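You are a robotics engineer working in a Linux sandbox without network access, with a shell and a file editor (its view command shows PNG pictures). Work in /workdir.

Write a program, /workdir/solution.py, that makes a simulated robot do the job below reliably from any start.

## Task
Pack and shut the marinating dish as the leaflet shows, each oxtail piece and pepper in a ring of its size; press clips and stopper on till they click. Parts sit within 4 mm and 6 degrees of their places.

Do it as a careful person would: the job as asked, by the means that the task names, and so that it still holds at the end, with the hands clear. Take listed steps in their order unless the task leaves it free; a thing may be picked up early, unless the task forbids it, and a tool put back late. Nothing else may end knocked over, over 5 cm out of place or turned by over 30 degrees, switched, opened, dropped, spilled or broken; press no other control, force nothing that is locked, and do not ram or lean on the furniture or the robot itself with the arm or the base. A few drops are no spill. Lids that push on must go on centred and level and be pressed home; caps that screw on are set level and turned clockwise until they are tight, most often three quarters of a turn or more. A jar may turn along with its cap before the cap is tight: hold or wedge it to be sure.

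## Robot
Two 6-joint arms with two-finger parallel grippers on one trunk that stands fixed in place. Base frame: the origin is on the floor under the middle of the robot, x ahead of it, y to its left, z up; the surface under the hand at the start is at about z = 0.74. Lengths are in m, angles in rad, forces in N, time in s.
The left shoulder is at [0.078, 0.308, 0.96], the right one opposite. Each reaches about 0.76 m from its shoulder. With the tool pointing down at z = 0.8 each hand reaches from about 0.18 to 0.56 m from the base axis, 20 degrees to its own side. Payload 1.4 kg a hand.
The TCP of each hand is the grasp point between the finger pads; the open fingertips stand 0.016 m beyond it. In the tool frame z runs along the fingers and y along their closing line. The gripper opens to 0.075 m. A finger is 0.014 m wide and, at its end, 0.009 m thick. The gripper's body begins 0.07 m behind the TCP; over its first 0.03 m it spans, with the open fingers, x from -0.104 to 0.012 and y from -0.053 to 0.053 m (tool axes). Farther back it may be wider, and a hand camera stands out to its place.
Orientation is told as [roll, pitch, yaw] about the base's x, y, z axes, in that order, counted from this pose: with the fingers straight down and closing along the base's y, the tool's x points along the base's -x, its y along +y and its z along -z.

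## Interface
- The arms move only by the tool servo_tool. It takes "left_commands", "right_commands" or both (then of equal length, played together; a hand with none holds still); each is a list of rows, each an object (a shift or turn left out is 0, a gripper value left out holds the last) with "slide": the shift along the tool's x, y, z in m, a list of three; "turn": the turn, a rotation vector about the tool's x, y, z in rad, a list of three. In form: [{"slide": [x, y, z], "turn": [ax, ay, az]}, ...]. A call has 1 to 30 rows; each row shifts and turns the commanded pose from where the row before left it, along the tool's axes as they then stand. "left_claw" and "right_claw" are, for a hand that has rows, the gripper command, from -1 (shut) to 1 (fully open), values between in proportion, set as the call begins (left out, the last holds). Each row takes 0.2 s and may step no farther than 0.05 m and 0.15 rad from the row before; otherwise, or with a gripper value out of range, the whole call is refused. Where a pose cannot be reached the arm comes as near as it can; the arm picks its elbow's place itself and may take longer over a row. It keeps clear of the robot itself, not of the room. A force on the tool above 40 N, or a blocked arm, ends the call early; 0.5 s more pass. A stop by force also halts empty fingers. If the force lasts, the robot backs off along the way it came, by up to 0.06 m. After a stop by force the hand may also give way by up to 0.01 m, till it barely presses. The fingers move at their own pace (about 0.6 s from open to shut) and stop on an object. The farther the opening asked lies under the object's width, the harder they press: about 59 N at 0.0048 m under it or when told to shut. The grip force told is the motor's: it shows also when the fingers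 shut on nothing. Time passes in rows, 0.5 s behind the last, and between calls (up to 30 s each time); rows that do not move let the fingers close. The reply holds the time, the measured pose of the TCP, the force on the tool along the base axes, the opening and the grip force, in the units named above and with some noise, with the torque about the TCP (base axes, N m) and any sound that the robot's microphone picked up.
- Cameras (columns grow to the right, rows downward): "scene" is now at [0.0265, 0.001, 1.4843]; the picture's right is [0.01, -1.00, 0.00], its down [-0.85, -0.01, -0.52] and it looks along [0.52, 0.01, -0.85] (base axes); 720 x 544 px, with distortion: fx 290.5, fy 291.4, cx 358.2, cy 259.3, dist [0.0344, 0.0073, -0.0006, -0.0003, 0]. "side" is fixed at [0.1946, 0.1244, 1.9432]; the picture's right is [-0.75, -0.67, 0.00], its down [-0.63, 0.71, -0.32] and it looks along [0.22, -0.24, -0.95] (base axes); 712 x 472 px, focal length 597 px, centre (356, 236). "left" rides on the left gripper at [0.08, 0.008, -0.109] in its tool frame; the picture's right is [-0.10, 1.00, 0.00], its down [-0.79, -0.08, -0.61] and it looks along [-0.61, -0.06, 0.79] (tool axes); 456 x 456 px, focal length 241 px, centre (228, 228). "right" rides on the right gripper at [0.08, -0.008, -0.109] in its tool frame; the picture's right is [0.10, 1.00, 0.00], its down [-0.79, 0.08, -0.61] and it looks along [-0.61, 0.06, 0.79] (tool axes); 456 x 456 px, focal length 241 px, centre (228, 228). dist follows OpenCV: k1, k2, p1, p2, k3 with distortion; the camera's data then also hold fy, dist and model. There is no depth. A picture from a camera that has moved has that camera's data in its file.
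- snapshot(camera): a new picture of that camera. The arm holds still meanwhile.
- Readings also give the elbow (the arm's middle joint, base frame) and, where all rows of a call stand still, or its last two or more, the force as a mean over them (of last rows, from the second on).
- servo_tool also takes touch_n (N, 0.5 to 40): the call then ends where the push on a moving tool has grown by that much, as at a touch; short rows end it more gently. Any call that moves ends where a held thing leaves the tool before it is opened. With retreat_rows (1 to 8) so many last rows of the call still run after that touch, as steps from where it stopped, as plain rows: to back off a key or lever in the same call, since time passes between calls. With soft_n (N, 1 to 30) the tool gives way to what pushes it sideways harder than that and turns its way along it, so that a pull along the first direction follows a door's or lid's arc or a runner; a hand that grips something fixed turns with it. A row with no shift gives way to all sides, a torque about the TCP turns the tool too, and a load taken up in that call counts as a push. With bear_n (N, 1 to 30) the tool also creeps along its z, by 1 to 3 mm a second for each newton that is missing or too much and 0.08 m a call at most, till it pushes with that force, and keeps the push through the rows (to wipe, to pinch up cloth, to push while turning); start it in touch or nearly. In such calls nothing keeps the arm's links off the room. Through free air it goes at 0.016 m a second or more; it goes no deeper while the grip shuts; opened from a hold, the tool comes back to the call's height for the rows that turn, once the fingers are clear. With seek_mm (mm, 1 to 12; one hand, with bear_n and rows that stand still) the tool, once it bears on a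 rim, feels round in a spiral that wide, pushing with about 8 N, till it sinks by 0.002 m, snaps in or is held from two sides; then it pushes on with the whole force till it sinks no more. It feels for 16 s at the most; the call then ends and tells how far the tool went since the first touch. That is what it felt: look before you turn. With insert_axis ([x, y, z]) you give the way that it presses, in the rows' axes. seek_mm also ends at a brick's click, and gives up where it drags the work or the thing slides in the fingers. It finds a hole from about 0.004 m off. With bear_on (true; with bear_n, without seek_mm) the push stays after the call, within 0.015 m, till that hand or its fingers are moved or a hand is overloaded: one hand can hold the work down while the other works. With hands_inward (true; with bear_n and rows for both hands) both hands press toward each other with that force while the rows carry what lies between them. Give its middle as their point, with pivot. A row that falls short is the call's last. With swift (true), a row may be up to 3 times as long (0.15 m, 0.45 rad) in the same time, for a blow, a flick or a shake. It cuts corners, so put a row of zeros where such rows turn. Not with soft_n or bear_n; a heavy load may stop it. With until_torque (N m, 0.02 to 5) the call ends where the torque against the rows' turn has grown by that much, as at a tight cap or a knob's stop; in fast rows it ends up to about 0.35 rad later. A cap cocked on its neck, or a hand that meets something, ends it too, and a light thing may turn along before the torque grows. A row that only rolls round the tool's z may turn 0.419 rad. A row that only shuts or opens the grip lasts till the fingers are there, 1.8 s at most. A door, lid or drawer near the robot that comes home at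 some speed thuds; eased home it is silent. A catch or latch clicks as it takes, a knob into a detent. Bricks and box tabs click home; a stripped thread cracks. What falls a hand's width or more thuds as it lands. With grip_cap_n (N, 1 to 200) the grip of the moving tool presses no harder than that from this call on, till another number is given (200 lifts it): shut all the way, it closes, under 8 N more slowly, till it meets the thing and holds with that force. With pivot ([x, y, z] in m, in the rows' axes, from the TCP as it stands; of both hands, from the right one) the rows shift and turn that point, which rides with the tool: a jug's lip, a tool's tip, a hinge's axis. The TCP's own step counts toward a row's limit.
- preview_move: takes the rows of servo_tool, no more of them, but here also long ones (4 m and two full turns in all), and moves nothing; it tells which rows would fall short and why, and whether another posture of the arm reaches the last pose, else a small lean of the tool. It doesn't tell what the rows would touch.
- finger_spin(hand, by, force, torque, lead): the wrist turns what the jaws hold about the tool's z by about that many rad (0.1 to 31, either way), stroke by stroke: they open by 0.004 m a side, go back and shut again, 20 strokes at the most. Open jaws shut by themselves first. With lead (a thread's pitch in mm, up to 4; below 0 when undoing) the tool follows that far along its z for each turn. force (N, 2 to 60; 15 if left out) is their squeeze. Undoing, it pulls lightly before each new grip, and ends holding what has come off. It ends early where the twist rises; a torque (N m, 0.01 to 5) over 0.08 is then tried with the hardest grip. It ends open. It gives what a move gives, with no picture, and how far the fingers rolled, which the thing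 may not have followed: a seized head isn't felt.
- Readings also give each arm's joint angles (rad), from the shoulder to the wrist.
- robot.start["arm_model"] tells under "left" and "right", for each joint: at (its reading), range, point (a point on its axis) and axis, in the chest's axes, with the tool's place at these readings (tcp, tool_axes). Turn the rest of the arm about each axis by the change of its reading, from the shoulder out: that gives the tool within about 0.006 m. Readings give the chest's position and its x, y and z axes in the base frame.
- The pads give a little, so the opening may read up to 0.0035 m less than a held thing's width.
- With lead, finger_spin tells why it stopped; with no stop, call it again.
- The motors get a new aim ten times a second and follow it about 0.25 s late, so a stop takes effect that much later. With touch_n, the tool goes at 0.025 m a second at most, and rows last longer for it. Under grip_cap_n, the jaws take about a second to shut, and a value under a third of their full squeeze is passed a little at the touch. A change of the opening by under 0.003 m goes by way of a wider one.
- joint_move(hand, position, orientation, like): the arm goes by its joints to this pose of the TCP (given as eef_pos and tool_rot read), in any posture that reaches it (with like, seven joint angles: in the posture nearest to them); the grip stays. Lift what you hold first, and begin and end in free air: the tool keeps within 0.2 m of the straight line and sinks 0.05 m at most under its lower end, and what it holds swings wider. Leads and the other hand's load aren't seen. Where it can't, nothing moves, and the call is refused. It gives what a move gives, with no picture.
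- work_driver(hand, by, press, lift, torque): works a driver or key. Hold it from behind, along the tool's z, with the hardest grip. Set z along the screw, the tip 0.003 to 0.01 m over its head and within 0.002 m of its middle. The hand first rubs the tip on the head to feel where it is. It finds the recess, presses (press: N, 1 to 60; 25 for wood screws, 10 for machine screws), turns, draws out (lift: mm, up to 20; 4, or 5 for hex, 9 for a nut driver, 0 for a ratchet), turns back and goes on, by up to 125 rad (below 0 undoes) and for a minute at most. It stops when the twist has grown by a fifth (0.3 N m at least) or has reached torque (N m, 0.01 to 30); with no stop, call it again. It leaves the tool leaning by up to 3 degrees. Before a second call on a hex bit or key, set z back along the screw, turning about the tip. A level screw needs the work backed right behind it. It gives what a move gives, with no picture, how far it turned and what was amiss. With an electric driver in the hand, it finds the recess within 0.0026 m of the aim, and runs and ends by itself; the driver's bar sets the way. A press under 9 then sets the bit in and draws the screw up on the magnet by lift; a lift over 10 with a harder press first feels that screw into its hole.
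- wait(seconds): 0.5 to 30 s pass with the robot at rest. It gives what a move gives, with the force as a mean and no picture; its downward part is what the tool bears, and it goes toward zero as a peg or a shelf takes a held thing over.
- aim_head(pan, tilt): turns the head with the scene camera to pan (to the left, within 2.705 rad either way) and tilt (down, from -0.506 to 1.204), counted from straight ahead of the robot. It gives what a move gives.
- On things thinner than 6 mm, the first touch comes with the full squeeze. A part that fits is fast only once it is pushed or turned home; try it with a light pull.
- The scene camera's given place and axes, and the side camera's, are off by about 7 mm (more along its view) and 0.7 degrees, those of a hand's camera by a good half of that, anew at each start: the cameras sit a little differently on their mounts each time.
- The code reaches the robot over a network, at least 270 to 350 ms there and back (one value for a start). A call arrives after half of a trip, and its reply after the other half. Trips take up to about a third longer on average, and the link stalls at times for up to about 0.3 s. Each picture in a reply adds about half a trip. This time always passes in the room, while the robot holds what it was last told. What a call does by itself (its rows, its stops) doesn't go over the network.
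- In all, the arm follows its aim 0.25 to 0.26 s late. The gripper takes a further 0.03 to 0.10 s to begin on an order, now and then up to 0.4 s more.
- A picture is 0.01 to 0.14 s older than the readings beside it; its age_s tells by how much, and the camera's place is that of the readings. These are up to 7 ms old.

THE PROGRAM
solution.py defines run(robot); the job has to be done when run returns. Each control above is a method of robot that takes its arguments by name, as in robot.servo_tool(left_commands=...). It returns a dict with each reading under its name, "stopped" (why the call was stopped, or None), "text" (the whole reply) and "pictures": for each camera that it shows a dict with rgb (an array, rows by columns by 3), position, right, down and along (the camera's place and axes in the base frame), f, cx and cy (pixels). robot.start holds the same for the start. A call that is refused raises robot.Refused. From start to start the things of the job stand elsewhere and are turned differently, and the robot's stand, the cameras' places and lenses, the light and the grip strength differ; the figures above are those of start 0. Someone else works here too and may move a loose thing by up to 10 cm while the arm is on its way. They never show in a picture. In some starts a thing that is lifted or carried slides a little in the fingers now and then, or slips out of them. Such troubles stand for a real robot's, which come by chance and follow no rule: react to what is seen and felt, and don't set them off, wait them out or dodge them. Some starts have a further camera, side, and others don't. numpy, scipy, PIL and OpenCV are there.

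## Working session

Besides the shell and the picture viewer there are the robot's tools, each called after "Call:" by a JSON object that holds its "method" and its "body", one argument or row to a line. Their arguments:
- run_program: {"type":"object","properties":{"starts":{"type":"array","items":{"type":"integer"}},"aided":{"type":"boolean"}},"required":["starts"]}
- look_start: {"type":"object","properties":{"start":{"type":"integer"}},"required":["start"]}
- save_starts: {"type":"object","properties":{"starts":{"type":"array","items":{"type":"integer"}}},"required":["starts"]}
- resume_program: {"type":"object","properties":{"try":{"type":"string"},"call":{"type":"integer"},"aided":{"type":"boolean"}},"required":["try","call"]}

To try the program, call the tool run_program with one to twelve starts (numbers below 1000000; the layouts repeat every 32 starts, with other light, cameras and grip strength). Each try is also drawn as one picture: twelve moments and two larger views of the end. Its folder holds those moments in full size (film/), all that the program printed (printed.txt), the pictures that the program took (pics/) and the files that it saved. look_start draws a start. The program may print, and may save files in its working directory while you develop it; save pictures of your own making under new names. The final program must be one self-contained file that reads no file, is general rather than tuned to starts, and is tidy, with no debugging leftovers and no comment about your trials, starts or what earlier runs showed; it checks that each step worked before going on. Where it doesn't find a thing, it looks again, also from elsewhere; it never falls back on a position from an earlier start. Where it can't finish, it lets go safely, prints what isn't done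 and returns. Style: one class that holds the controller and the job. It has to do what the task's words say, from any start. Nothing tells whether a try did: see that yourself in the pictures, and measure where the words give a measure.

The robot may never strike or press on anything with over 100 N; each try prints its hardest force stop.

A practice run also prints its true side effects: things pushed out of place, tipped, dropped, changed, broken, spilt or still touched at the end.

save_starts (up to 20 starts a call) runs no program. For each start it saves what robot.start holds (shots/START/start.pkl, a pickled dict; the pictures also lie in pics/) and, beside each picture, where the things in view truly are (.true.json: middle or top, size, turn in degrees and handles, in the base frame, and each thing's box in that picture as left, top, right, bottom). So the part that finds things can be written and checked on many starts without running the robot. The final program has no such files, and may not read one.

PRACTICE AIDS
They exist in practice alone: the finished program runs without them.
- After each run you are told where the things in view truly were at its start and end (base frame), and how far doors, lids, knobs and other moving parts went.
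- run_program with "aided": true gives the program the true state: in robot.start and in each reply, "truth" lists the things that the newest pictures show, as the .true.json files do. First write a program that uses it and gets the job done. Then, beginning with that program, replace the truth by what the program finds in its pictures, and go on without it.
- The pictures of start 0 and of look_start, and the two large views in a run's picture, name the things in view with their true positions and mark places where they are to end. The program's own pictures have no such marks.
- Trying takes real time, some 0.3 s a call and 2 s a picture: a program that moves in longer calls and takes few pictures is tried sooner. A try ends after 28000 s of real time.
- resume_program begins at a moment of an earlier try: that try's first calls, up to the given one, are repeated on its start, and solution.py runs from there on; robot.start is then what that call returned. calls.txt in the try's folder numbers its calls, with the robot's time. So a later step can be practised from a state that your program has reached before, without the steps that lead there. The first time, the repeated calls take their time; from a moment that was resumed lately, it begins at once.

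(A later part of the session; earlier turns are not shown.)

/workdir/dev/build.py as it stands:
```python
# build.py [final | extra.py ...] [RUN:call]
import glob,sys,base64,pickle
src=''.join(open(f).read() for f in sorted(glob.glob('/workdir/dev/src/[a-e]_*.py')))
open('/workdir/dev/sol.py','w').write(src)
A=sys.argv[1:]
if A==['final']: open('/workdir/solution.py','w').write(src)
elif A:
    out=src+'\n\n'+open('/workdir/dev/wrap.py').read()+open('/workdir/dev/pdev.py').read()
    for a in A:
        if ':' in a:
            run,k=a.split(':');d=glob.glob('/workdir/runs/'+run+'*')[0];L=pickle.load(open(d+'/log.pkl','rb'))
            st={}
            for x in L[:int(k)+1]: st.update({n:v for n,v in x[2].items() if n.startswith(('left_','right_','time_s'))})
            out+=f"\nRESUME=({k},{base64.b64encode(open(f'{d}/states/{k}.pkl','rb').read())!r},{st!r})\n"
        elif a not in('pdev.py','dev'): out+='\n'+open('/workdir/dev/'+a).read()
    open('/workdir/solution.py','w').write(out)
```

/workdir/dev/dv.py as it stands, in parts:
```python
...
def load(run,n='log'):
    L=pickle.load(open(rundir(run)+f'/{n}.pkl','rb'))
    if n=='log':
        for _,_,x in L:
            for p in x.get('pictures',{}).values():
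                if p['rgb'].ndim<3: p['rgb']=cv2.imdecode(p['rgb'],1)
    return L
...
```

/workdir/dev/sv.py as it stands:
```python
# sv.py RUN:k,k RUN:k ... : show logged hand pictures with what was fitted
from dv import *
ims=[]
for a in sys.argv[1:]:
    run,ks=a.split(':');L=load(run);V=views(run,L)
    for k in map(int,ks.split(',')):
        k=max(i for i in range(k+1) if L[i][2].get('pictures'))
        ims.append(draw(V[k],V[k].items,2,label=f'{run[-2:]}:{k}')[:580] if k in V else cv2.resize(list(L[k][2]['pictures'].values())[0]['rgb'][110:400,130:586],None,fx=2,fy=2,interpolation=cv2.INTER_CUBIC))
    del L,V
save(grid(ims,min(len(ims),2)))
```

```bash
cd /workdir; grep -v survey runs/023_start16/notes.txt | cut -c1-150 | awk '/PLAN pepper/{f=1} /PLAN lid/{exit} f' | grep -E "PLAN|CONFIRM|SETBACK|take|NONE|!!|sits|WRONG|lower \[11" | grep -v "take True" ; echo; grep -v survey runs/023_start11/notes.txt | cut -c1-150 | awk '/PLAN pepper/{f=1} /PLAN lid/{exit} f' | grep -E "PLAN|CONFIRM|SETBACK|take|NONE|!!|WRONG" | grep -v "take True"
```

```text
81 219s PLAN pepper [496.6 -99.6 740.0] right seat [310.8 -132.0 754.0] cost 1.8 w31 face 315 tilt 0 spin 90   cpu 0.4
95 254s   lower [11.0 -3.0] at [-0.3 0.3 -2.7] F[-1.3 -1.7 2.0] lag[-2.5 -0.1 -1.6]
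98 258s   sits pepper True [-0.1 0.2 -0.1 0.0 -0.0 0.2]
98 258s  CONFIRM pepper True TRUE[-0.4 0.9 0.0 1.0] tilt 0 EST[-0.1 0.2 -0.1]
98 258s PLAN pepper [454.1 -235.1 740.0] right seat [305.5 -60.1 753.8] cost 1.7 w31 face 150 tilt 0 spin 60   cpu 0.1
113 293s   lower [11.0 -3.0] at [0.6 -0.2 -2.4] F[-1.2 -0.3 1.6] lag[-1.4 -0.6 -2.6]
116 297s   sits pepper True [0.4 -1.4 -0.1 0.0 0.0 -0.4]
116 297s  CONFIRM pepper True TRUE[1.3 -1.5 0.0 34.0] tilt 0 EST[0.4 -1.4 -0.1]
116 297s PLAN small oxtail [334.5 126.5 744.0] left seat [351.3 -94.5 753.7] cost 3.8 w43 face 210 tilt 16 spin 75   cpu 0.5
132 342s   lower [11.0 -3.0] at [0.5 -1.8 -0.3] F[-0.6 1.1 0.3] lag[1.1 0.6 -2.9]
135 345s   sits small oxtail True [1.7 -0.7 0.2 -0.0 0.0 1.2]
135 345s  CONFIRM small oxtail True TRUE[1.9 1.0 0.0 0.4] tilt 0 EST[1.7 -0.6 0.2]
135 345s PLAN small oxtail [512.7 43.3 740.0] left seat [262.0 -100.0 754.1] cost 2.0 w43 face 135 tilt 16 spin 315   cpu 0.1
149 379s   lower [11.0 -3.0] at [-0.1 -0.5 -0.7] F[0.3 -0.1 1.0] lag[0.8 -0.0 -3.9]
152 383s   sits small oxtail True [-1.1 0.1 0.2 0.0 -0.0 0.0]
152 383s  CONFIRM small oxtail True TRUE[-1.5 1.4 0.0 -4.0] tilt 0 EST[-1.1 -0.1 0.2]
152 383s PLAN large oxtail [290.1 286.2 744.0] left seat [273.5 -176.4 754.2] cost 5.4 w55 face 150 tilt 0 spin 120   cpu 3.0
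167 424s   lower [11.0 -3.0] at [0.1 -1.1 3.1] F[-0.4 0.6 -0.4] lag[1.6 -2.5 0.1]
170 427s   sits large oxtail False [1.0 -2.2 0.0 -0.0 -0.0 1.9]
170 427s  CONFIRM large oxtail False TRUE[0.1 -0.8 0.0 -16.5] tilt 0 EST[0.2 -2.4 0.0]
170 427s PLAN large oxtail [275.6 -178.0 754.2] right seat [274.0 -176.2 754.2] cost 3.6 w48 face 15 tilt -8 spin 105   cpu 0.4
182 461s   lower [11.0 -3.0] at [0.7 0.5 0.4] F[-0.7 -0.1 0.0] lag[-2.2 0.5 -0.7]
185 465s   sits large oxtail True [2.0 0.8 0.3 0.0 -0.0 -0.8]
185 465s  CONFIRM large oxtail True TRUE[-0.2 0.6 0.0 5.0] tilt 0 EST[2.0 0.9 0.3]
185 465s PLAN large oxtail [264.2 138.9 744.0] right seat [348.4 -171.3 753.8] cost 4.7 w48 face 195 tilt 0 spin 255   cpu 2.0
199 499s   lower [11.0 -3.0] at [1.4 0.5 -1.9] F[-0.2 0.2 -0.1] lag[-1.9 -0.1 -2.1]
202 503s   sits large oxtail True [2.0 0.0 -0.0 0.0 -0.0 -0.3]
202 503s  CONFIRM large oxtail True TRUE[0.9 0.3 0.0 6.2] tilt 0 EST[2.0 0.1 -0.0]
202 503s PLAN large oxtail [354.6 276.0 744.0] left seat [265.0 -23.8 753.9] cost 3.5 w48 face 15 tilt 0 spin 30   cpu 1.0
217 542s   lower [11.0 -3.0] at [0.1 -0.1 -1.3] F[-0.1 0.0 -0.1] lag[0.6 -0.6 -1.9]
220 546s   sits large oxtail True [-1.3 -0.8 0.1 -0.0 -0.0 -4.7]
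220 546s  CONFIRM large oxtail True TRUE[-2.1 -1.1 0.0 14.4] tilt 0 EST[-1.0 -1.1 0.1]
220 546s PLAN large oxtail [343.5 202.4 744.0] left seat [339.4 -19.1 753.5] cost 3.9 w48 face 165 tilt -8 spin 135   cpu 0.3
234 578s   lower [11.0 -3.0] at [-0.1 0.1 1.3] F[-0.5 -0.2 3.7] lag[1.3 -1.3 -5.4]
237 582s   sits large oxtail True [-0.7 1.6 0.2 0.0 0.0 -0.6]
237 582s  CONFIRM large oxtail True TRUE[-1.1 3.0 0.0 3.8] tilt 0 EST[-0.6 1.6 0.2]
241 598s   sits pepper True [-0.8 1.0 -0.0 0.0 -0.0 0.2]
241 598s   sits pepper True [0.4 -0.3 -0.0 0.0 -0.0 -0.4]
241 598s   sits large oxtail True [1.5 0.1 0.1 -0.0 -0.0 -0.4]
241 598s   sits large oxtail True [2.3 -0.3 -0.0 0.0 -0.0 -0.1]
241 598s   sits large oxtail False [0.4 3.2 -0.0 -0.0 -0.0 -5.2]
243 604s   sits large oxtail True [-0.8 2.0 0.2 0.0 -0.0 -1.0]
243 604s   sits large oxtail True [-2.8 0.2 0.1 0.0 0.0 -3.1]
243 604s   sits small oxtail True [-0.9 -0.1 0.1 0.0 -0.0 2.1]
243 604s   sits small oxtail False [3.3 -0.2 0.0 -0.0 -0.0 -3.2]
245 609s   sits small oxtail False [3.5 0.8 0.1 -0.0 -0.0 5.1]
245 609s PLAN small oxtail [355.5 -95.9 753.7] left seat [352.4 -94.1 753.7] cost 6.1 w43 face 240 tilt 16 spin 45   cpu 0.2
257 642s   lower [11.0 -3.0] at [0.5 -0.6 5.2] F[-1.1 1.6 -0.4] lag[0.5 -2.5 -0.2]
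261 647s   lower [11.0 -3.0] at [1.2 -0.8 1.9] F[2.7 -2.0 -0.3] lag[0.1 -2.3 0.8]
264 651s   sits small oxtail True [0.1 0.2 0.2 0.0 0.0 3.4]
264 651s  CONFIRM small oxtail True TRUE[-0.8 1.5 0.0 1.8] tilt 0 EST[0.1 0.2 0.2]
268 667s   sits pepper True [-0.7 1.1 -0.0 0.0 -0.0 0.2]
268 667s   sits pepper True [0.7 -0.3 -0.0 0.0 -0.0 -0.4]
268 667s   sits large oxtail True [1.5 0.3 0.1 -0.0 -0.0 1.4]
268 667s   sits large oxtail True [2.0 -0.3 -0.0 0.0 -0.0 1.2]
268 667s   sits large oxtail False [0.2 3.2 -0.0 -0.0 -0.0 -4.0]
270 673s   sits large oxtail True [-0.8 2.0 0.2 0.0 -0.0 0.4]
270 673s   sits large oxtail True [-3.1 0.4 0.0 0.0 0.0 -5.2]
270 673s   sits small oxtail True [-0.8 0.2 0.1 0.0 -0.0 5.3]
270 673s   sits small oxtail True [1.4 0.3 0.0 -0.0 -0.0 -4.5]

92 244s PLAN pepper [550.0 46.8 740.0] left seat [367.2 -55.3 753.7] cost 2.6 w31 face 255 tilt 0 spin 60   cpu 0.3
94 254s    locate pepper NONE sup 0.26 c0.43 seen 0.98 h0 moved [-22.1 1.1 0.1 0.0 0.0 -0.0] err[33.1 14.0 0.1 71.0]
94 254s SETBACK the pepper is not where it was seen
99 266s PLAN pepper [550.0 46.9 740.0] left seat [367.8 -127.3 753.9] cost 3.7 w31 face 150 tilt 16 spin 60   cpu 0.3
116 305s  CONFIRM pepper True TRUE[0.8 -0.7 0.0 -72.0] tilt 0 EST[0.9 -0.7 -0.1]
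116 305s PLAN pepper [519.7 -57.7 740.0] right seat [365.5 -57.0 753.7] cost 1.9 w31 face 120 tilt 0 spin 270   cpu 0.1
136 353s  CONFIRM pepper True TRUE[-0.6 -0.0 0.0 78.0] tilt 0 EST[-0.6 1.1 -0.1]
136 353s PLAN small oxtail [223.4 22.3 740.0] right seat [411.6 -92.5 753.6] cost 4.3 w43 face 0 tilt 30 spin 270   cpu 0.4
153 388s  CONFIRM small oxtail False TRUE[2.1 -0.0 0.0 2.5] tilt 0 EST[3.3 0.4 -0.0]
153 388s PLAN small oxtail [408.5 -90.5 753.5] right seat [411.7 -91.2 753.6] cost 4.2 w43 face 195 tilt 23 spin 75   cpu 0.2
166 412s  CONFIRM small oxtail True TRUE[-1.0 -0.3 0.0 -1.5] tilt 0 EST[-0.1 -1.3 0.0]
166 412s PLAN small oxtail [373.0 135.6 744.0] left seat [323.3 -91.6 754.1] cost 2.6 w43 face 210 tilt 16 spin 60   cpu 0.1
184 454s  CONFIRM small oxtail True TRUE[1.3 1.5 0.0 3.6] tilt 0 EST[0.3 -0.1 0.1]
184 454s PLAN large oxtail [364.8 288.1 744.0] left seat [327.2 -16.1 753.9] cost 3.0 w48 face 195 tilt -8 spin 45   cpu 2.4
201 493s  CONFIRM large oxtail False TRUE[-3.0 -1.1 0.0 21.6] tilt 0 EST[-2.6 -3.1 0.0]
201 493s PLAN large oxtail [322.9 -15.4 754.0] right seat [326.9 -14.6 753.9] cost 3.4 w48 face 345 tilt -8 spin 255   cpu 2.4
215 528s  CONFIRM large oxtail True TRUE[0.2 3.2 0.0 -1.9] tilt 0 EST[-0.4 1.6 0.2]
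215 528s PLAN large oxtail [295.1 240.5 744.0] left seat [403.3 -16.2 753.4] cost 3.3 w48 face 195 tilt 0 spin 285   cpu 1.4
233 574s  CONFIRM large oxtail True TRUE[2.7 -1.6 0.0 15.2] tilt 0 EST[1.7 -0.8 0.0]
233 574s PLAN large oxtail [293.3 151.6 744.0] right seat [405.4 -166.2 753.7] cost 2.6 w48 face 345 tilt -8 spin 60   cpu 0.7
253 626s  CONFIRM large oxtail False TRUE[-2.6 -1.4 0.0 1.4] tilt 0 EST[-2.6 -3.0 0.1]
253 626s PLAN large oxtail [409.5 -166.2 753.8] right seat [405.8 -167.6 753.7] cost 5.0 w48 face 345 tilt -8 spin 60   cpu 0.7
266 649s  CONFIRM large oxtail True TRUE[0.0 -0.0 0.0 -1.5] tilt 0 EST[-0.7 -1.2 0.0]
269 660s PLAN large oxtail [380.0 418.2 740.0] left seat [330.0 -167.9 754.2] cost 8.6 w48 face 0 tilt 36 spin 135   cpu 3.8
282 694s    locate rack NONE sup 0.33 c0.29 seen 0.33 h0 moved [-4.8 1.5 1.5 0.0 0.5 0.0] err[10.8 2.9 2.3 0.2]
282 694s SETBACK the rack is not where it was seen
292 720s PLAN large oxtail [377.7 419.1 740.0] left seat [329.6 -169.4 754.2] cost 11.1 w48 face 180 tilt 36 spin 315   cpu 3.5
302 751s    locate rack NONE sup 0.43 c0.27 seen 0.35 h7 moved [-3.3 0.3 0.2 -0.7 0.6 -1.6] err[12.0 4.3 1.0 -1.4]
302 751s SETBACK the rack is not where it was seen
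312 775s PLAN large oxtail [373.1 420.7 740.0] left seat [329.6 -169.4 754.2] cost 13.5 w48 face 180 tilt 42 spin 315   cpu 3.5
325 811s    locate rack NONE sup 0.21 c0.19 seen 0.21 h0 moved [-4.3 -5.9 -1.2 0.0 -0.5 -1.5] err[8.4 -0.7 -0.4 -0.1]
325 811s SETBACK the rack is not where it was seen
335 836s PLAN large oxtail [371.0 423.1 740.0] left seat [321.5 -174.4 754.2] cost 15.7 w48 face 165 tilt 36 spin 330   cpu 4.0
348 874s    locate rack NONE sup 0.33 c0.30 seen 0.30 h0 moved [-6.0 -3.1 0.8 0.4 0.8 -2.4] err[14.4 2.1 1.6 -2.1]
348 874s SETBACK the rack is not where it was seen
358 898s PLAN large oxtail [366.3 425.0 740.0] left seat [328.6 -169.0 754.2] cost 18.2 w48 face 165 tilt 42 spin 330   cpu 3.5
371 935s    locate rack NONE sup 0.22 c0.11 seen 0.23 h0 moved [1.3 1.7 1.0 0.1 0.9 1.0] err[10.4 10.2 1.8 1.5]
371 935s SETBACK the rack is not where it was seen
381 959s PLAN large oxtail [361.7 427.7 740.0] left seat [329.8 -168.4 754.2] cost 20.5 w48 face 165 tilt 36 spin 330   cpu 3.4
394 996s    locate rack NONE sup 0.30 c0.26 seen 0.33 h0 moved [-3.9 -1.2 1.8 0.4 0.6 -2.6] err[12.4 3.6 2.6 -2.1]
394 996s SETBACK the rack is not where it was seen
```

```bash
cd /workdir; grep -v survey runs/023_start16/notes.txt | cut -c1-160 | awk '/PLAN lid/{f=1} f' | grep -v "locate clip" | grep -v "locate lid  sup" | head -150
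```

```text
270 673s PLAN lid [399.6 -409.0 740.0] right seat [308.3 -96.3 792.0] cost 0.1 w40 face 225 tilt 0 spin 0   cpu 0.1
272 678s    locate dish  sup 0.96 c0.83 seen 0.50 h0 moved [-1.8 0.8 0.9 -0.2 0.1 0.0] err[-10.3 -5.1 0.9 -0.0]
277 691s   lower [36.0 13.0 0.0] at [0.4 1.1 0.2] F[-1.1 0.5 0.0] lag[-1.9 -0.4 -2.3]
278 692s  take True gap 38.6
281 699s    hold sup 0.82 c0.79 seen 0.50 h0 gap 38.6 moved [-0.7 -0.3 -0.7 0.2 0.4 0.0] err[-9.4 -4.8 3.9 0.2]
281 699s    locate dish  sup 0.59 c0.39 seen 0.50 h0 moved [1.8 -1.1 0.2 -0.2 0.0 -0.1] err[-9.3 -3.2 0.2 -0.2]
281 699s   aim: tool off [-2.7 -2.9 -44.1 1.3 -0.3 -0.4] world [-0.2 -4.1 44.1] TRUE[-2.9 1.2 40.0 0.0] tilt 1 EST[-4.5 1.4 43.9]
283 704s   lower [26.0 15.0] at [0.3 0.3 15.5] F[0.1 -0.9 -1.1] lag[-0.6 2.3 1.3]
284 706s   lower [-3.0] at [0.6 0.7 -0.0] F[0.0 -0.8 0.9] lag[-1.2 1.6 -1.7]
286 712s   push (3, 2) at [-0.0 0.4 -0.2] [0.0 0.1 -0.1] F[-1.3 -0.1 -1.2] lag[-0.6 2.4 1.1]
288 715s   push (12,) at [-0.4 0.4 -0.2] [0.0 0.2 -0.0] F[-1.3 -1.4 0.3] lag[-0.8 1.4 -0.4]
292 722s    locate dish  sup 0.77 c0.69 seen 0.64 h0 moved [-0.4 -0.8 0.8 -0.1 -0.1 0.2] err[-8.5 -4.6 0.8 -0.0]
292 722s   sits lid True [0.2 0.6 0.3 -0.1 0.2 -0.2]
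292 722s  CONFIRM lid True TRUE[-0.1 -1.0 1.0 0.0] tilt 0 EST[0.2 0.6 0.3]
292 722s PLAN clip [531.4 102.4 740.0] left seat [261.7 40.2 785.8] cost 2.6 w37 face 90 tilt 8 spin 0   cpu 3.0
298 744s   lower [36.0 13.0 0.0] at [0.2 -1.3 3.0] F[5.6 -2.3 -0.3] lag[0.3 -2.8 -1.4]
299 746s  take True gap 36.0
302 752s    hold sup 0.58 c0.48 seen 0.54 h0 gap 36.0 moved [-0.0 1.8 -1.0 0.0 -0.0 0.0] err[-9.5 -5.0 -1.2 -1.1]
302 752s   aim: tool off [-5.1 0.2 -45.5 0.4 0.3 -0.4] world [-0.2 1.6 45.8] TRUE[0.2 -2.5 46.0 1.0] tilt 0 EST[0.1 -2.2 45.9]
304 757s   lower [31.0 22.0] at [-0.5 0.3 21.8] F[-2.4 2.6 0.0] lag[0.6 -2.2 -1.3]
305 757s    hold sup 0.64 c0.53 seen 0.54 h0 gap 36.0 moved [0.0 1.0 -0.8 -0.0 0.0 0.0] err[-9.6 -6.7 -1.9 -0.4]
305 757s   aim: tool off [-4.2 0.3 -20.5 -0.1 -0.1 -0.2] world [0.2 -1.2 20.9] TRUE[0.3 -1.5 22.0 0.0] tilt 1 EST[-0.3 0.9 21.3]
306 760s   lower [8.0] at [0.6 -0.4 8.6] F[0.0 -0.2 0.1] lag[1.0 -0.8 -1.9]
307 760s    hold sup 0.80 c0.61 seen 0.54 h0 gap 36.0 moved [0.6 1.5 -1.3 -0.0 -0.0 0.0] err[-9.7 -7.4 -3.5 -0.5]
307 760s   aim: tool off [-3.4 0.2 -7.2 -0.0 0.2 0.2] world [0.3 -2.3 7.6] TRUE[0.3 -1.5 10.0 0.0] tilt 1 EST[-0.3 1.8 7.6]
308 763s   lower [-3.0] at [-0.0 -0.0 1.1] F[-0.1 -0.5 7.3] lag[1.4 -0.4 -6.0]
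310 766s   push (4, 0) at [-0.1 -0.1 1.2] [0.1 0.2 0.1] F[0.0 1.8 1.7] lag[0.6 -1.7 -1.6]
312 772s   push (3, 2) at [-0.0 -0.3 1.3] [0.0 0.6 0.4] F[0.4 -0.4 0.5] lag[0.6 -1.9 -1.6]
314 777s   push (3, 3.5) at [-0.6 0.1 1.8] [-0.1 0.8 0.5] F[1.2 -1.8 1.0] lag[0.6 -1.5 -1.9]
316 781s   push (12, 0) at [-1.1 0.6 1.2] [0.3 0.9 0.4] F[-0.6 0.3 1.5] lag[-0.0 -1.9 -2.3]
319 786s   lower [31.0 22.0] at [0.5 -0.6 25.1] F[-0.1 -0.9 0.4] lag[0.8 -0.7 -0.7]
320 786s    hold sup 0.83 c0.61 seen 0.54 h0 gap 36.0 moved [0.7 1.4 -1.6 -0.0 -0.0 0.0] err[-10.8 -9.3 -4.5 -0.2]
320 786s   aim: tool off [-4.7 0.3 -23.7 -0.2 -0.3 0.2] world [0.2 -1.1 24.2] TRUE[-0.9 -3.4 27.0 0.0] tilt 1 EST[-0.5 0.8 23.7]
321 789s   lower [8.0] at [0.1 0.6 8.6] F[-0.1 -0.2 1.7] lag[0.8 -1.3 -1.3]
322 789s    hold sup 0.84 c0.63 seen 0.54 h0 gap 36.0 moved [0.1 1.0 -1.0 -0.0 -0.0 0.0] err[-10.8 -10.7 -5.9 -1.0]
322 789s   aim: tool off [-2.1 -0.3 -6.6 -0.2 -0.2 -0.2] world [-0.3 -1.1 6.9] TRUE[-1.0 -5.4 12.0 1.0] tilt 1 EST[-0.2 0.9 7.3]
323 792s   lower [-3.0] at [-0.6 0.0 -1.4] F[-1.3 0.0 2.7] lag[1.5 -1.1 -3.0]
325 795s   push (4, 0) at [-0.7 -0.0 -1.1] [0.3 -0.1 -0.5] F[-2.0 1.2 0.1] lag[0.5 -0.7 -1.2]
327 800s   push (3, 2) at [-0.7 0.2 -1.2] [0.5 -0.2 -0.4] F[-0.1 -0.8 2.5] lag[0.5 -0.8 -1.0]
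329 806s   push (3, 3.5) at [-1.7 4.4 -1.4] [0.5 0.8 -0.4] F[0.0 -0.7 1.9] lag[0.3 -1.1 -1.0]
331 810s   push (12, 0) at [-1.7 4.2 -1.3] [0.6 0.7 -0.5] F[-0.4 -0.6 0.2] lag[-0.5 -1.1 -1.7]
334 816s   lower [31.0 22.0] at [1.2 -1.9 25.2] F[-0.9 0.5 0.6] lag[-0.2 -2.0 -1.5]
335 816s    hold sup 0.89 c0.63 seen 0.54 h0 gap 36.0 moved [0.0 0.0 -0.3 -0.0 -0.0 0.0] err[-10.4 -10.8 -5.9 -0.4]
335 816s   aim: tool off [-4.9 1.8 -25.0 -0.1 -0.4 0.2] world [1.6 -1.0 25.5] TRUE[-1.9 -4.4 30.0 0.0] tilt 1 EST[-2.1 1.1 25.2]
336 818s   lower [19.0] at [-0.5 -0.0 18.6] F[0.2 -0.8 0.4] lag[0.2 -1.9 -1.2]
337 820s   lower [8.0] at [0.5 -0.9 8.0] F[-0.3 0.0 0.9] lag[0.7 -0.2 -1.2]
338 820s    hold sup 0.88 c0.61 seen 0.54 h0 gap 36.0 moved [0.1 0.6 -0.4 -0.0 -0.0 0.0] err[-10.5 -10.9 -6.0 -0.0]
338 820s   aim: tool off [-5.3 -0.9 -6.7 -0.3 -0.1 -0.0] world [-0.6 -4.3 7.4] TRUE[0.2 -2.5 12.0 0.0] tilt 1 EST[0.4 3.7 7.2]
339 822s   lower [-3.0] at [-0.8 -0.6 -1.5] F[-0.4 -0.6 2.5] lag[0.9 -0.2 -2.8]
341 825s   push (4, 0) at [-1.0 -0.9 -1.5] [0.1 0.2 0.1] F[-0.2 -0.3 2.1] lag[0.3 -1.5 -1.6]
343 831s   push (3, 2) at [-0.8 -1.0 -1.4] [0.1 -0.2 0.0] F[0.3 -0.3 2.1] lag[0.2 -1.7 -1.5]
345 837s   push (3, 3.5) at [-0.9 0.3 -1.5] [0.2 0.5 -0.0] F[0.8 0.0 2.1] lag[0.1 -1.8 -1.4]
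347 840s   push (12, 0) at [-0.4 0.5 -1.6] [0.3 0.5 -0.1] F[-0.5 0.5 2.3] lag[-0.8 -1.4 -2.3]
350 846s   lower [31.0 22.0] at [1.0 -1.5 24.9] F[-0.7 0.8 0.6] lag[0.0 -1.1 -0.1]
351 846s    hold sup 0.88 c0.63 seen 0.54 h0 gap 36.0 moved [-0.2 -0.1 -0.2 -0.0 -0.0 0.0] err[-11.5 -11.3 -6.3 -1.0]
351 846s   aim: tool off [-6.3 1.0 -23.7 -0.4 -0.4 -0.3] world [1.0 -2.6 24.4] TRUE[-1.9 -3.4 30.0 1.0] tilt 1 EST[-1.3 2.5 24.9]
352 848s   lower [19.0] at [-0.4 -0.4 18.9] F[-0.2 -0.4 -0.1] lag[0.5 -0.7 -0.0]
353 850s   lower [8.0] at [-0.6 0.9 8.8] F[-0.1 -0.3 0.2] lag[1.1 -1.6 -0.8]
354 850s    hold sup 0.84 c0.63 seen 0.53 h0 gap 36.0 moved [-0.0 0.8 -0.6 -0.0 -0.0 0.0] err[-10.5 -11.6 -7.5 -0.2]
354 850s   aim: tool off [0.5 0.2 -8.6 0.1 0.1 0.0] world [0.0 1.8 8.4] TRUE[-0.2 -8.5 15.0 0.0] tilt 1 EST[-0.3 -2.0 8.7]
355 853s   lower [-3.0] at [-0.9 0.6 -2.7] F[-1.1 -0.6 3.1] lag[2.0 -2.1 -1.1]
357 856s   push (4, 0) at [-0.9 0.6 -2.5] [0.6 -0.3 -0.0] F[0.2 -0.9 1.7] lag[0.1 -0.7 -0.4]
359 862s   push (3, 2) at [-0.9 0.5 -2.5] [0.6 -0.3 -0.3] F[0.5 -0.1 1.2] lag[0.0 -1.0 -0.3]
361 867s   push (3, 3.5) at [-1.2 2.5 -2.3] [0.7 0.3 -0.3] F[-0.8 -1.1 2.3] lag[0.2 -0.7 -0.4]
363 871s   push (12, 0) at [-1.2 2.4 -2.4] [0.6 0.2 -0.4] F[-0.5 -0.2 1.7] lag[-0.4 -0.8 -1.3]
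366 876s   lower [31.0 22.0] at [0.9 0.1 23.3] F[1.9 -1.7 -1.0] lag[-0.5 -2.4 0.9]
367 876s    hold sup 0.88 c0.62 seen 0.55 h0 gap 36.0 moved [0.2 -0.0 -0.1 -0.0 0.0 0.0] err[-11.6 -12.7 -7.3 -0.1]
367 876s   aim: tool off [-0.6 2.9 -22.9 -0.3 -0.2 -0.2] world [2.5 3.0 22.7] TRUE[-2.4 -10.4 29.0 0.0] tilt 1 EST[-2.3 -2.7 22.9]
368 879s   lower [19.0] at [-1.1 0.3 18.5] F[-0.8 0.8 0.2] lag[1.0 -2.3 1.4]
369 881s   lower [8.0] at [0.6 -1.7 9.8] F[-3.0 2.5 0.2] lag[0.1 -1.0 -0.5]
370 881s    hold sup 0.86 c0.61 seen 0.55 h0 gap 36.0 moved [0.0 0.1 -0.1 -0.0 0.0 0.0] err[-10.6 -11.4 -7.6 -0.2]
370 881s   aim: tool off [-7.5 0.6 -8.7 0.0 -0.3 0.1] world [0.9 -6.1 9.7] TRUE[-1.7 -1.4 17.0 0.0] tilt 1 EST[-1.2 5.8 10.5]
371 884s   lower [-3.0] at [-2.0 1.0 -2.7] F[-0.4 -0.1 0.7] lag[2.9 -1.4 -0.8]
373 886s   push (4, 0) at [-2.3 0.7 -2.4] [0.6 0.1 -0.1] F[-0.9 0.7 0.0] lag[0.9 -2.2 0.6]
375 892s   push (3, 2) at [-2.0 0.1 -2.9] [0.7 0.2 -0.1] F[-0.6 0.8 1.7] lag[1.1 -2.3 1.1]
377 898s   push (3, 3.5) at [-2.1 -0.6 -2.8] [0.8 0.1 -0.2] F[-0.3 0.2 0.2] lag[1.2 -2.2 1.0]
379 901s   push (12, 0) at [-2.1 -0.6 -2.9] [0.8 0.1 -0.3] F[-1.4 0.5 1.5] lag[0.7 -2.0 0.3]
382 907s   lower [31.0 22.0] at [0.5 0.2 25.0] F[-0.4 1.6 0.6] lag[0.5 -0.5 0.4]
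383 907s    hold sup 0.88 c0.62 seen 0.55 h0 gap 36.0 moved [-0.3 -0.8 0.3 -0.0 0.0 -0.0] err[-10.1 -10.9 -7.2 -0.0]
383 907s   aim: tool off [-6.8 2.2 -25.4 -0.4 -0.3 -0.3] world [2.2 -2.7 26.1] TRUE[-2.9 -3.3 32.0 0.0] tilt 1 EST[-2.8 2.9 25.9]
384 910s   lower [19.0] at [0.5 -0.1 17.6] F[0.5 -0.6 1.6] lag[0.3 -0.3 1.8]
385 911s   lower [8.0] at [0.2 0.6 9.2] F[-1.3 0.0 0.4] lag[0.4 -0.7 0.6]
386 911s    hold sup 0.83 c0.59 seen 0.54 h0 gap 36.0 moved [0.2 0.8 -0.3 -0.0 0.0 0.0] err[-10.1 -11.3 -7.5 -0.3]
386 911s   aim: tool off [2.3 -2.3 -10.8 -0.1 0.1 0.2] world [-2.7 3.7 10.3] TRUE[0.6 -10.6 15.0 0.0] tilt 1 EST[1.8 -4.6 8.6]
387 914s   lower [-3.0] at [-0.4 -0.1 -1.0] F[-1.8 0.2 3.2] lag[0.8 -0.6 -1.4]
389 917s   push (4, 0) at [-0.5 0.1 -0.9] [0.2 -0.1 0.0] F[0.5 -0.3 1.0] lag[0.2 -0.5 1.5]
391 923s   push (3, 2) at [-0.3 0.8 -0.8] [0.2 -0.1 -0.0] F[-0.3 0.0 0.3] lag[-0.0 -0.6 1.5]
393 928s   push (3, 3.5) at [-0.6 4.0 -0.8] [0.3 0.7 -0.1] F[0.6 -0.7 0.3] lag[-0.0 -0.9 1.5]
395 932s   push (12, 0) at [-0.6 3.7 -0.8] [0.3 0.5 -0.1] F[1.7 -2.0 2.4] lag[-0.8 -0.5 0.6]
396 934s SETBACK the clip does not click
400 945s   lower [15.0 -2.0] at [-0.1 0.2 -2.7] F[1.2 0.3 0.8] lag[-0.7 -1.8 -0.3]
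404 955s PLAN clip [531.7 103.0 740.0] left seat [337.8 44.4 786.0] cost 2.7 w37 face 90 tilt 8 spin 0   cpu 3.0
409 974s   lower [36.0 13.0 0.0] at [1.5 -0.1 3.5] F[0.5 0.1 0.4] lag[-0.6 -0.7 -1.7]
410 976s  take True gap 35.9
413 981s    hold sup 0.66 c0.52 seen 0.53 h0 gap 35.9 moved [0.1 1.7 -0.6 -0.0 0.0 -0.0] err[-9.8 -5.5 -0.7 0.1]
413 981s   aim: tool off [-4.4 2.6 -44.7 0.6 0.4 -0.1] world [2.1 2.3 44.9] TRUE[-1.0 -2.1 44.0 0.0] tilt 0 EST[-2.1 -2.6 44.3]
415 986s   lower [31.0 22.0] at [0.3 -1.1 23.9] F[1.2 -0.5 0.7] lag[0.3 -0.3 -0.8]
416 986s    hold sup 0.86 c0.61 seen 0.53 h0 gap 35.9 moved [0.1 0.9 -0.6 -0.0 0.0 -0.0] err[-9.8 -6.1 -1.3 -0.8]
416 986s   aim: tool off [-5.6 -0.2 -23.2 -0.3 -0.0 -0.0] world [-0.2 -2.2 23.8] TRUE[0.3 1.8 23.0 1.0] tilt 1 EST[-0.3 2.0 22.7]
417 988s   lower [19.0] at [-0.4 0.2 19.0] F[0.4 0.5 0.5] lag[0.6 -0.5 -0.8]
418 990s   lower [8.0] at [0.0 -0.2 8.3] F[-0.8 -0.4 0.5] lag[0.6 -0.3 -1.1]
419 990s    hold sup 0.95 c0.68 seen 0.52 h0 gap 35.9 moved [0.2 1.4 -1.5 -0.1 0.0 -0.0] err[-10.0 -7.5 -3.3 -0.7]
419 990s   aim: tool off [-2.4 -0.2 -5.7 -0.1 -0.1 -0.5] world [-0.1 -1.6 6.0] TRUE[0.2 -0.2 8.0 1.0] tilt 0 EST[-0.3 1.2 5.7]
420 993s   lower [-3.0] at [0.5 -2.0 -0.7] F[-0.1 -0.9 2.4] lag[0.3 1.9 -3.4]
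421 994s   !! snap 
422 996s   push (4, 0) at [0.4 -2.6 -1.6] [0.0 -1.0 -0.1] F[0.2 -1.5 1.4] lag[0.4 -0.2 -1.2]
425 1000s  CONFIRM clip True TRUE[0.2 -0.2 8.0 1.0] tilt 0 EST[-0.0 -0.0 0.0]
425 1000s PLAN clip [440.8 -110.2 740.0] right seat [279.4 -239.8 786.7] cost 1.9 w37 face 270 tilt 8 spin 180   cpu 1.8
428 1015s    locate dish  sup 0.72 c0.59 seen 0.35 h0 moved [-0.1 -0.2 2.1 0.7 0.2 0.3] err[-10.1 -6.3 2.1 0.2]
431 1022s   lower [36.0 13.0 0.0] at [0.1 1.1 0.4] F[0.2 0.1 0.7] lag[-1.6 -1.0 -4.4]
432 1024s  take True gap 35.9
435 1032s    hold sup 0.55 c0.56 seen 0.54 h0 gap 35.9 moved [-0.5 0.0 -0.9 -0.0 0.0 -0.0] err[-9.8 -6.4 -1.5 0.1]
435 1032s   aim: tool off [-6.8 -2.8 -48.4 0.5 -0.0 -0.1] world [-3.0 0.0 48.8] TRUE[-1.8 -0.1 49.0 0.0] tilt 0 EST[-2.5 -0.7 47.8]
437 1037s   lower [31.0 22.0] at [-0.8 -0.7 21.6] F[-1.2 -0.5 0.8] lag[0.6 0.0 -0.5]
438 1037s    hold sup 0.75 c0.61 seen 0.55 h0 gap 35.9 moved [-0.1 -1.3 -0.9 0.0 -0.0 -0.0] err[-9.5 -7.3 -2.2 -0.0]
438 1037s   aim: tool off [-5.1 -0.9 -19.9 0.5 -0.1 -0.1] world [-0.8 -2.2 20.5] TRUE[0.1 -1.2 22.0 0.0] tilt 1 EST[-0.5 -2.9 20.0]
439 1039s   lower [19.0] at [0.8 -0.6 18.5] F[3.1 1.4 0.1] lag[-0.3 1.0 -0.0]
440 1041s   lower [8.0] at [-1.7 0.5 8.0] F[-0.6 -0.7 0.3] lag[1.4 0.3 0.0]
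441 1041s    hold sup 0.85 c0.61 seen 0.52 h0 gap 35.9 moved [0.8 -1.8 -1.1 0.1 0.0 0.0] err[-8.1 -9.7 -2.6 0.1]
441 1041s   aim: tool off [-2.0 -0.9 -6.3 0.1 -0.3 -0.3] world [-0.8 -1.2 6.5] TRUE[-0.7 1.9 9.0 0.0] tilt 1 EST[-0.1 -2.3 6.7]
442 1044s   lower [-3.0] at [-0.2 -0.3 0.1] F[0.1 -1.8 3.7] lag[1.2 1.7 -3.1]
444 1047s   push (4, 0) at [-1.2 -1.7 -0.8] [0.2 -0.9 -0.3] F[0.6 -0.2 0.8] lag[-0.8 1.0 -0.3]
446 1052s   push (3, 2) at [-1.1 -1.9 -1.3] [-0.1 -1.0 -0.3] F[0.6 0.1 0.4] lag[-0.3 0.8 -0.5]
448 1058s   push (3, 3.5) at [-0.7 -1.7 -1.7] [0.1 -0.9 -0.3] F[0.5 1.2 2.6] lag[-0.8 0.9 -0.2]
449 1060s   !! snap 
450 1061s   push (12, 0) at [-0.9 -1.9 -2.7] [0.1 -0.9 -0.3] F[1.4 -0.5 1.1] lag[-1.9 0.5 -1.1]
453 1066s  CONFIRM clip True TRUE[-0.7 1.9 9.0 0.0] tilt 1 EST[0.0 0.0 0.0]
453 1066s PLAN clip [447.1 21.2 740.0] right seat [357.6 -234.1 786.9] cost 1.9 w37 face 90 tilt 0 spin 0   cpu 0.9
455 1071s    locate dish NONE sup 0.35 c0.33 seen 0.24 h0 moved [-6.0 1.3 0.1 0.0 0.1 1.9] err[-9.2 -11.8 0.1 2.0]
458 1078s   lower [36.0 13.0 0.0] at [-1.6 0.9 -1.0] F[-2.4 -1.4 0.2] lag[0.6 -0.3 -3.2]
459 1080s  take True gap 35.7
462 1086s    hold sup 0.85 c0.64 seen 0.45 h0 gap 35.7 moved [0.7 0.8 -2.2 -0.0 -0.0 0.0] err[-8.9 -8.1 -3.9 0.3]
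462 1086s   aim: tool off [-0.4 -1.2 -44.1 0.2 -0.2 -0.3] world [-1.2 -0.6 44.1] TRUE[0.6 -0.6 49.0 0.0] tilt 0 EST[0.3 2.3 45.2]
464 1092s   lower [31.0 22.0] at [0.5 -0.7 22.3] F[-0.7 0.8 0.6] lag[-1.6 1.2 -2.4]
465 1092s    hold sup 0.94 c0.69 seen 0.44 h0 gap 35.7 moved [0.2 1.3 -1.5 -0.0 0.0 -0.0] err[-9.6 -9.6 -5.0 0.0]
465 1092s   aim: tool off [-3.0 0.5 -21.3 -0.2 -0.0 0.2] world [0.8 -2.9 21.3] TRUE[-1.5 -1.4 27.0 0.0] tilt 0 EST[-1.3 3.8 22.2]
466 1094s   lower [19.0] at [-0.3 -0.1 18.4] F[-0.8 -0.7 -0.5] lag[-1.2 0.8 -1.7]
467 1096s   lower [8.0] at [-0.6 -0.1 8.7] F[-0.8 -0.1 0.3] lag[-0.7 1.0 -2.4]
468 1096s    hold sup 0.92 c0.69 seen 0.46 h0 gap 35.7 moved [-0.1 1.4 -1.6 -0.0 0.0 -0.0] err[-8.8 -11.5 -7.0 0.1]
468 1096s   aim: tool off [-0.5 -0.4 -7.8 0.1 -0.0 -0.2] world [-0.4 -0.5 7.8] TRUE[0.3 -4.5 15.0 0.0] tilt 0 EST[-0.3 1.5 8.1]
469 1098s   lower [-3.0] at [-0.6 0.2 -2.8] F[-0.3 -0.4 0.1] lag[-0.3 1.3 -2.5]
471 1101s   push (4, 0) at [-0.7 0.5 -3.7] [0.2 0.1 -0.4] F[-1.1 -0.4 1.5] lag[-1.4 0.4 -2.2]
473 1107s   push (3, 2) at [-0.5 1.4 -3.2] [0.1 0.6 0.0] F[3.0 -0.6 0.7] lag[-1.7 1.0 -2.4]
475 1113s   push (3, 3.5) at [-0.6 0.8 -3.1] [0.1 0.3 0.1] F[0.9 0.3 0.9] lag[-1.5 0.4 -2.2]
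477 1116s   push (12, 0) at [-1.1 1.4 -3.5] [0.1 0.6 0.0] F[-0.2 0.1 1.8] lag[-2.5 -1.0 -3.8]
480 1122s   lower [31.0 22.0] at [1.2 -0.0 24.5] F[2.6 0.3 -0.2] lag[-1.0 -0.2 -1.9]
481 1122s    hold sup 0.94 c0.70 seen 0.46 h0 gap 35.7 moved [-0.0 0.6 -0.9 -0.0 0.0 -0.0] err[-9.5 -11.1 -7.6 -0.2]
481 1122s   aim: tool off [-1.5 1.2 -22.9 -0.6 -0.0 0.6] world [1.3 -1.5 22.9] TRUE[-2.7 -4.3 31.0 0.0] tilt 0 EST[-1.6 2.1 23.6]
482 1124s   lower [19.0] at [-0.6 -0.7 18.5] F[-0.2 0.5 -0.2] lag[-0.5 0.4 -1.4]
483 1126s   lower [8.0] at [1.0 0.9 8.8] F[-0.1 -1.0 0.4] lag[-1.6 -0.2 -2.3]
```

```bash
cd /workdir; ls -la runs/*/log.pkl | awk '{print $5,$9}'; cat dev/f2.txt | cut -c1-220 | head -50
```

```text
29909000 runs/006_start21/log.pkl
11700771 runs/008_start2/log.pkl
33461674 runs/010_start21/log.pkl
3834733 runs/011_start21/log.pkl
23208419 runs/013_start11/log.pkl
31888154 runs/013_start12/log.pkl
11566081 runs/013_start21/log.pkl
29978245 runs/014_start11/log.pkl
29129744 runs/014_start21/log.pkl
4631784 runs/015_start32/log.pkl
4631855 runs/015_start35/log.pkl
4631769 runs/015_start39/log.pkl
4631725 runs/015_start40/log.pkl
4632171 runs/015_start42/log.pkl
4631983 runs/015_start47/log.pkl
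4631853 runs/015_start48/log.pkl
4632070 runs/015_start49/log.pkl
4631942 runs/015_start56/log.pkl
4631947 runs/015_start62/log.pkl
11131922 runs/017_start16/log.pkl
15184629 runs/017_start21/log.pkl
40667454 runs/018_start16/log.pkl
32995962 runs/018_start21/log.pkl
13929343 runs/019_start11/log.pkl
15236880 runs/019_start20/log.pkl
14605128 runs/019_start9/log.pkl
31123319 runs/020_start11/log.pkl
15166950 runs/020_start16/log.pkl
12568212 runs/020_start19/log.pkl
11942911 runs/020_start21/log.pkl
23169880 runs/021_start11/log.pkl
15522480 runs/022_start11/log.pkl
36327555 runs/023_start11/log.pkl
20182255 runs/023_start19/log.pkl
28803403 runs/023_start21/log.pkl
13 |l5/36 |r2/0 r2/0 |r2/16 l>5/0 r4/16 |r4/0 r3/-8 r2/-8 r>9/36 r4/0 |r0/0 |r3/23 r2/8 r2/0 r>11/36 r2/0 |r4/0 13s
24 |l2/23 |r2/0 r2/0 |r3/23 l2/16 |r4/0 l3/-8 l2/-8 l9/42 |r0/0 |r5/30 l2/0 r2/0 SLIDE r 2 [ 22. -11.] -0.0 r>3/-8 r2/0 |r3/0 20s
25 |l3/30 |r5/-15 r2/0 |r2/16 SLIDE r 4 [22. 13.] -0.0 r3/23 |r5/-8 r3/0 r>9/36 r4/0 l7/30 |r0/0 |r4/-8 r3/16 r2/8 r2/8 |r3/0 9s
26 |l2/23 |l5/23 r2/0 |r4/23 r2/16 |l4/0 l3/-8 r3/-8 r>6/23 r4/0 |r0/0 |r3/23 r2/16 r2/0 SLIDE r 2 [25.  0.] -0.0 r>4/16 r2/0 |r4/0 26s
```

```bash
cd /workdir/dev; python build.py; python - <<'EOF'
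from dv import *
L=load('023_start21');print(L[78][2]['truth'][:4])
EOF
python sv.py 023_start21:165,182,215,247
```

```text
[{'name': 'marinating dish', 'centre': [0.295, -0.1, 0.77], 'size': [0.306, 0.164, 0.06], 'yaw': -90.0, 'tilt': 0, 'foot_top_z': [0.74, 0.8]}, {'name': 'marinating rack', 'centre': [0.297, -0.101, 0.767], 'size': [0.235, 0.149, 0.042], 'yaw': -91.0, 'tilt': 0, 'foot_top_z': [0.746, 0.788]}, {'name': 'large curried oxtail piece', 'centre': [0.311, 0.412, 0.757], 'size': [0.047, 0.056, 0.035], 'yaw': 121.0, 'tilt': 0, 'foot_top_z': [0.74, 0.775]}, {'name': 'large curried oxtail piece', 'centre': [0.312, 0.192, 0.761], 'size': [0.047, 0.056, 0.035], 'yaw': -2.0, 'tilt': 0, 'foot_top_z': [0.744, 0.779]}]
```

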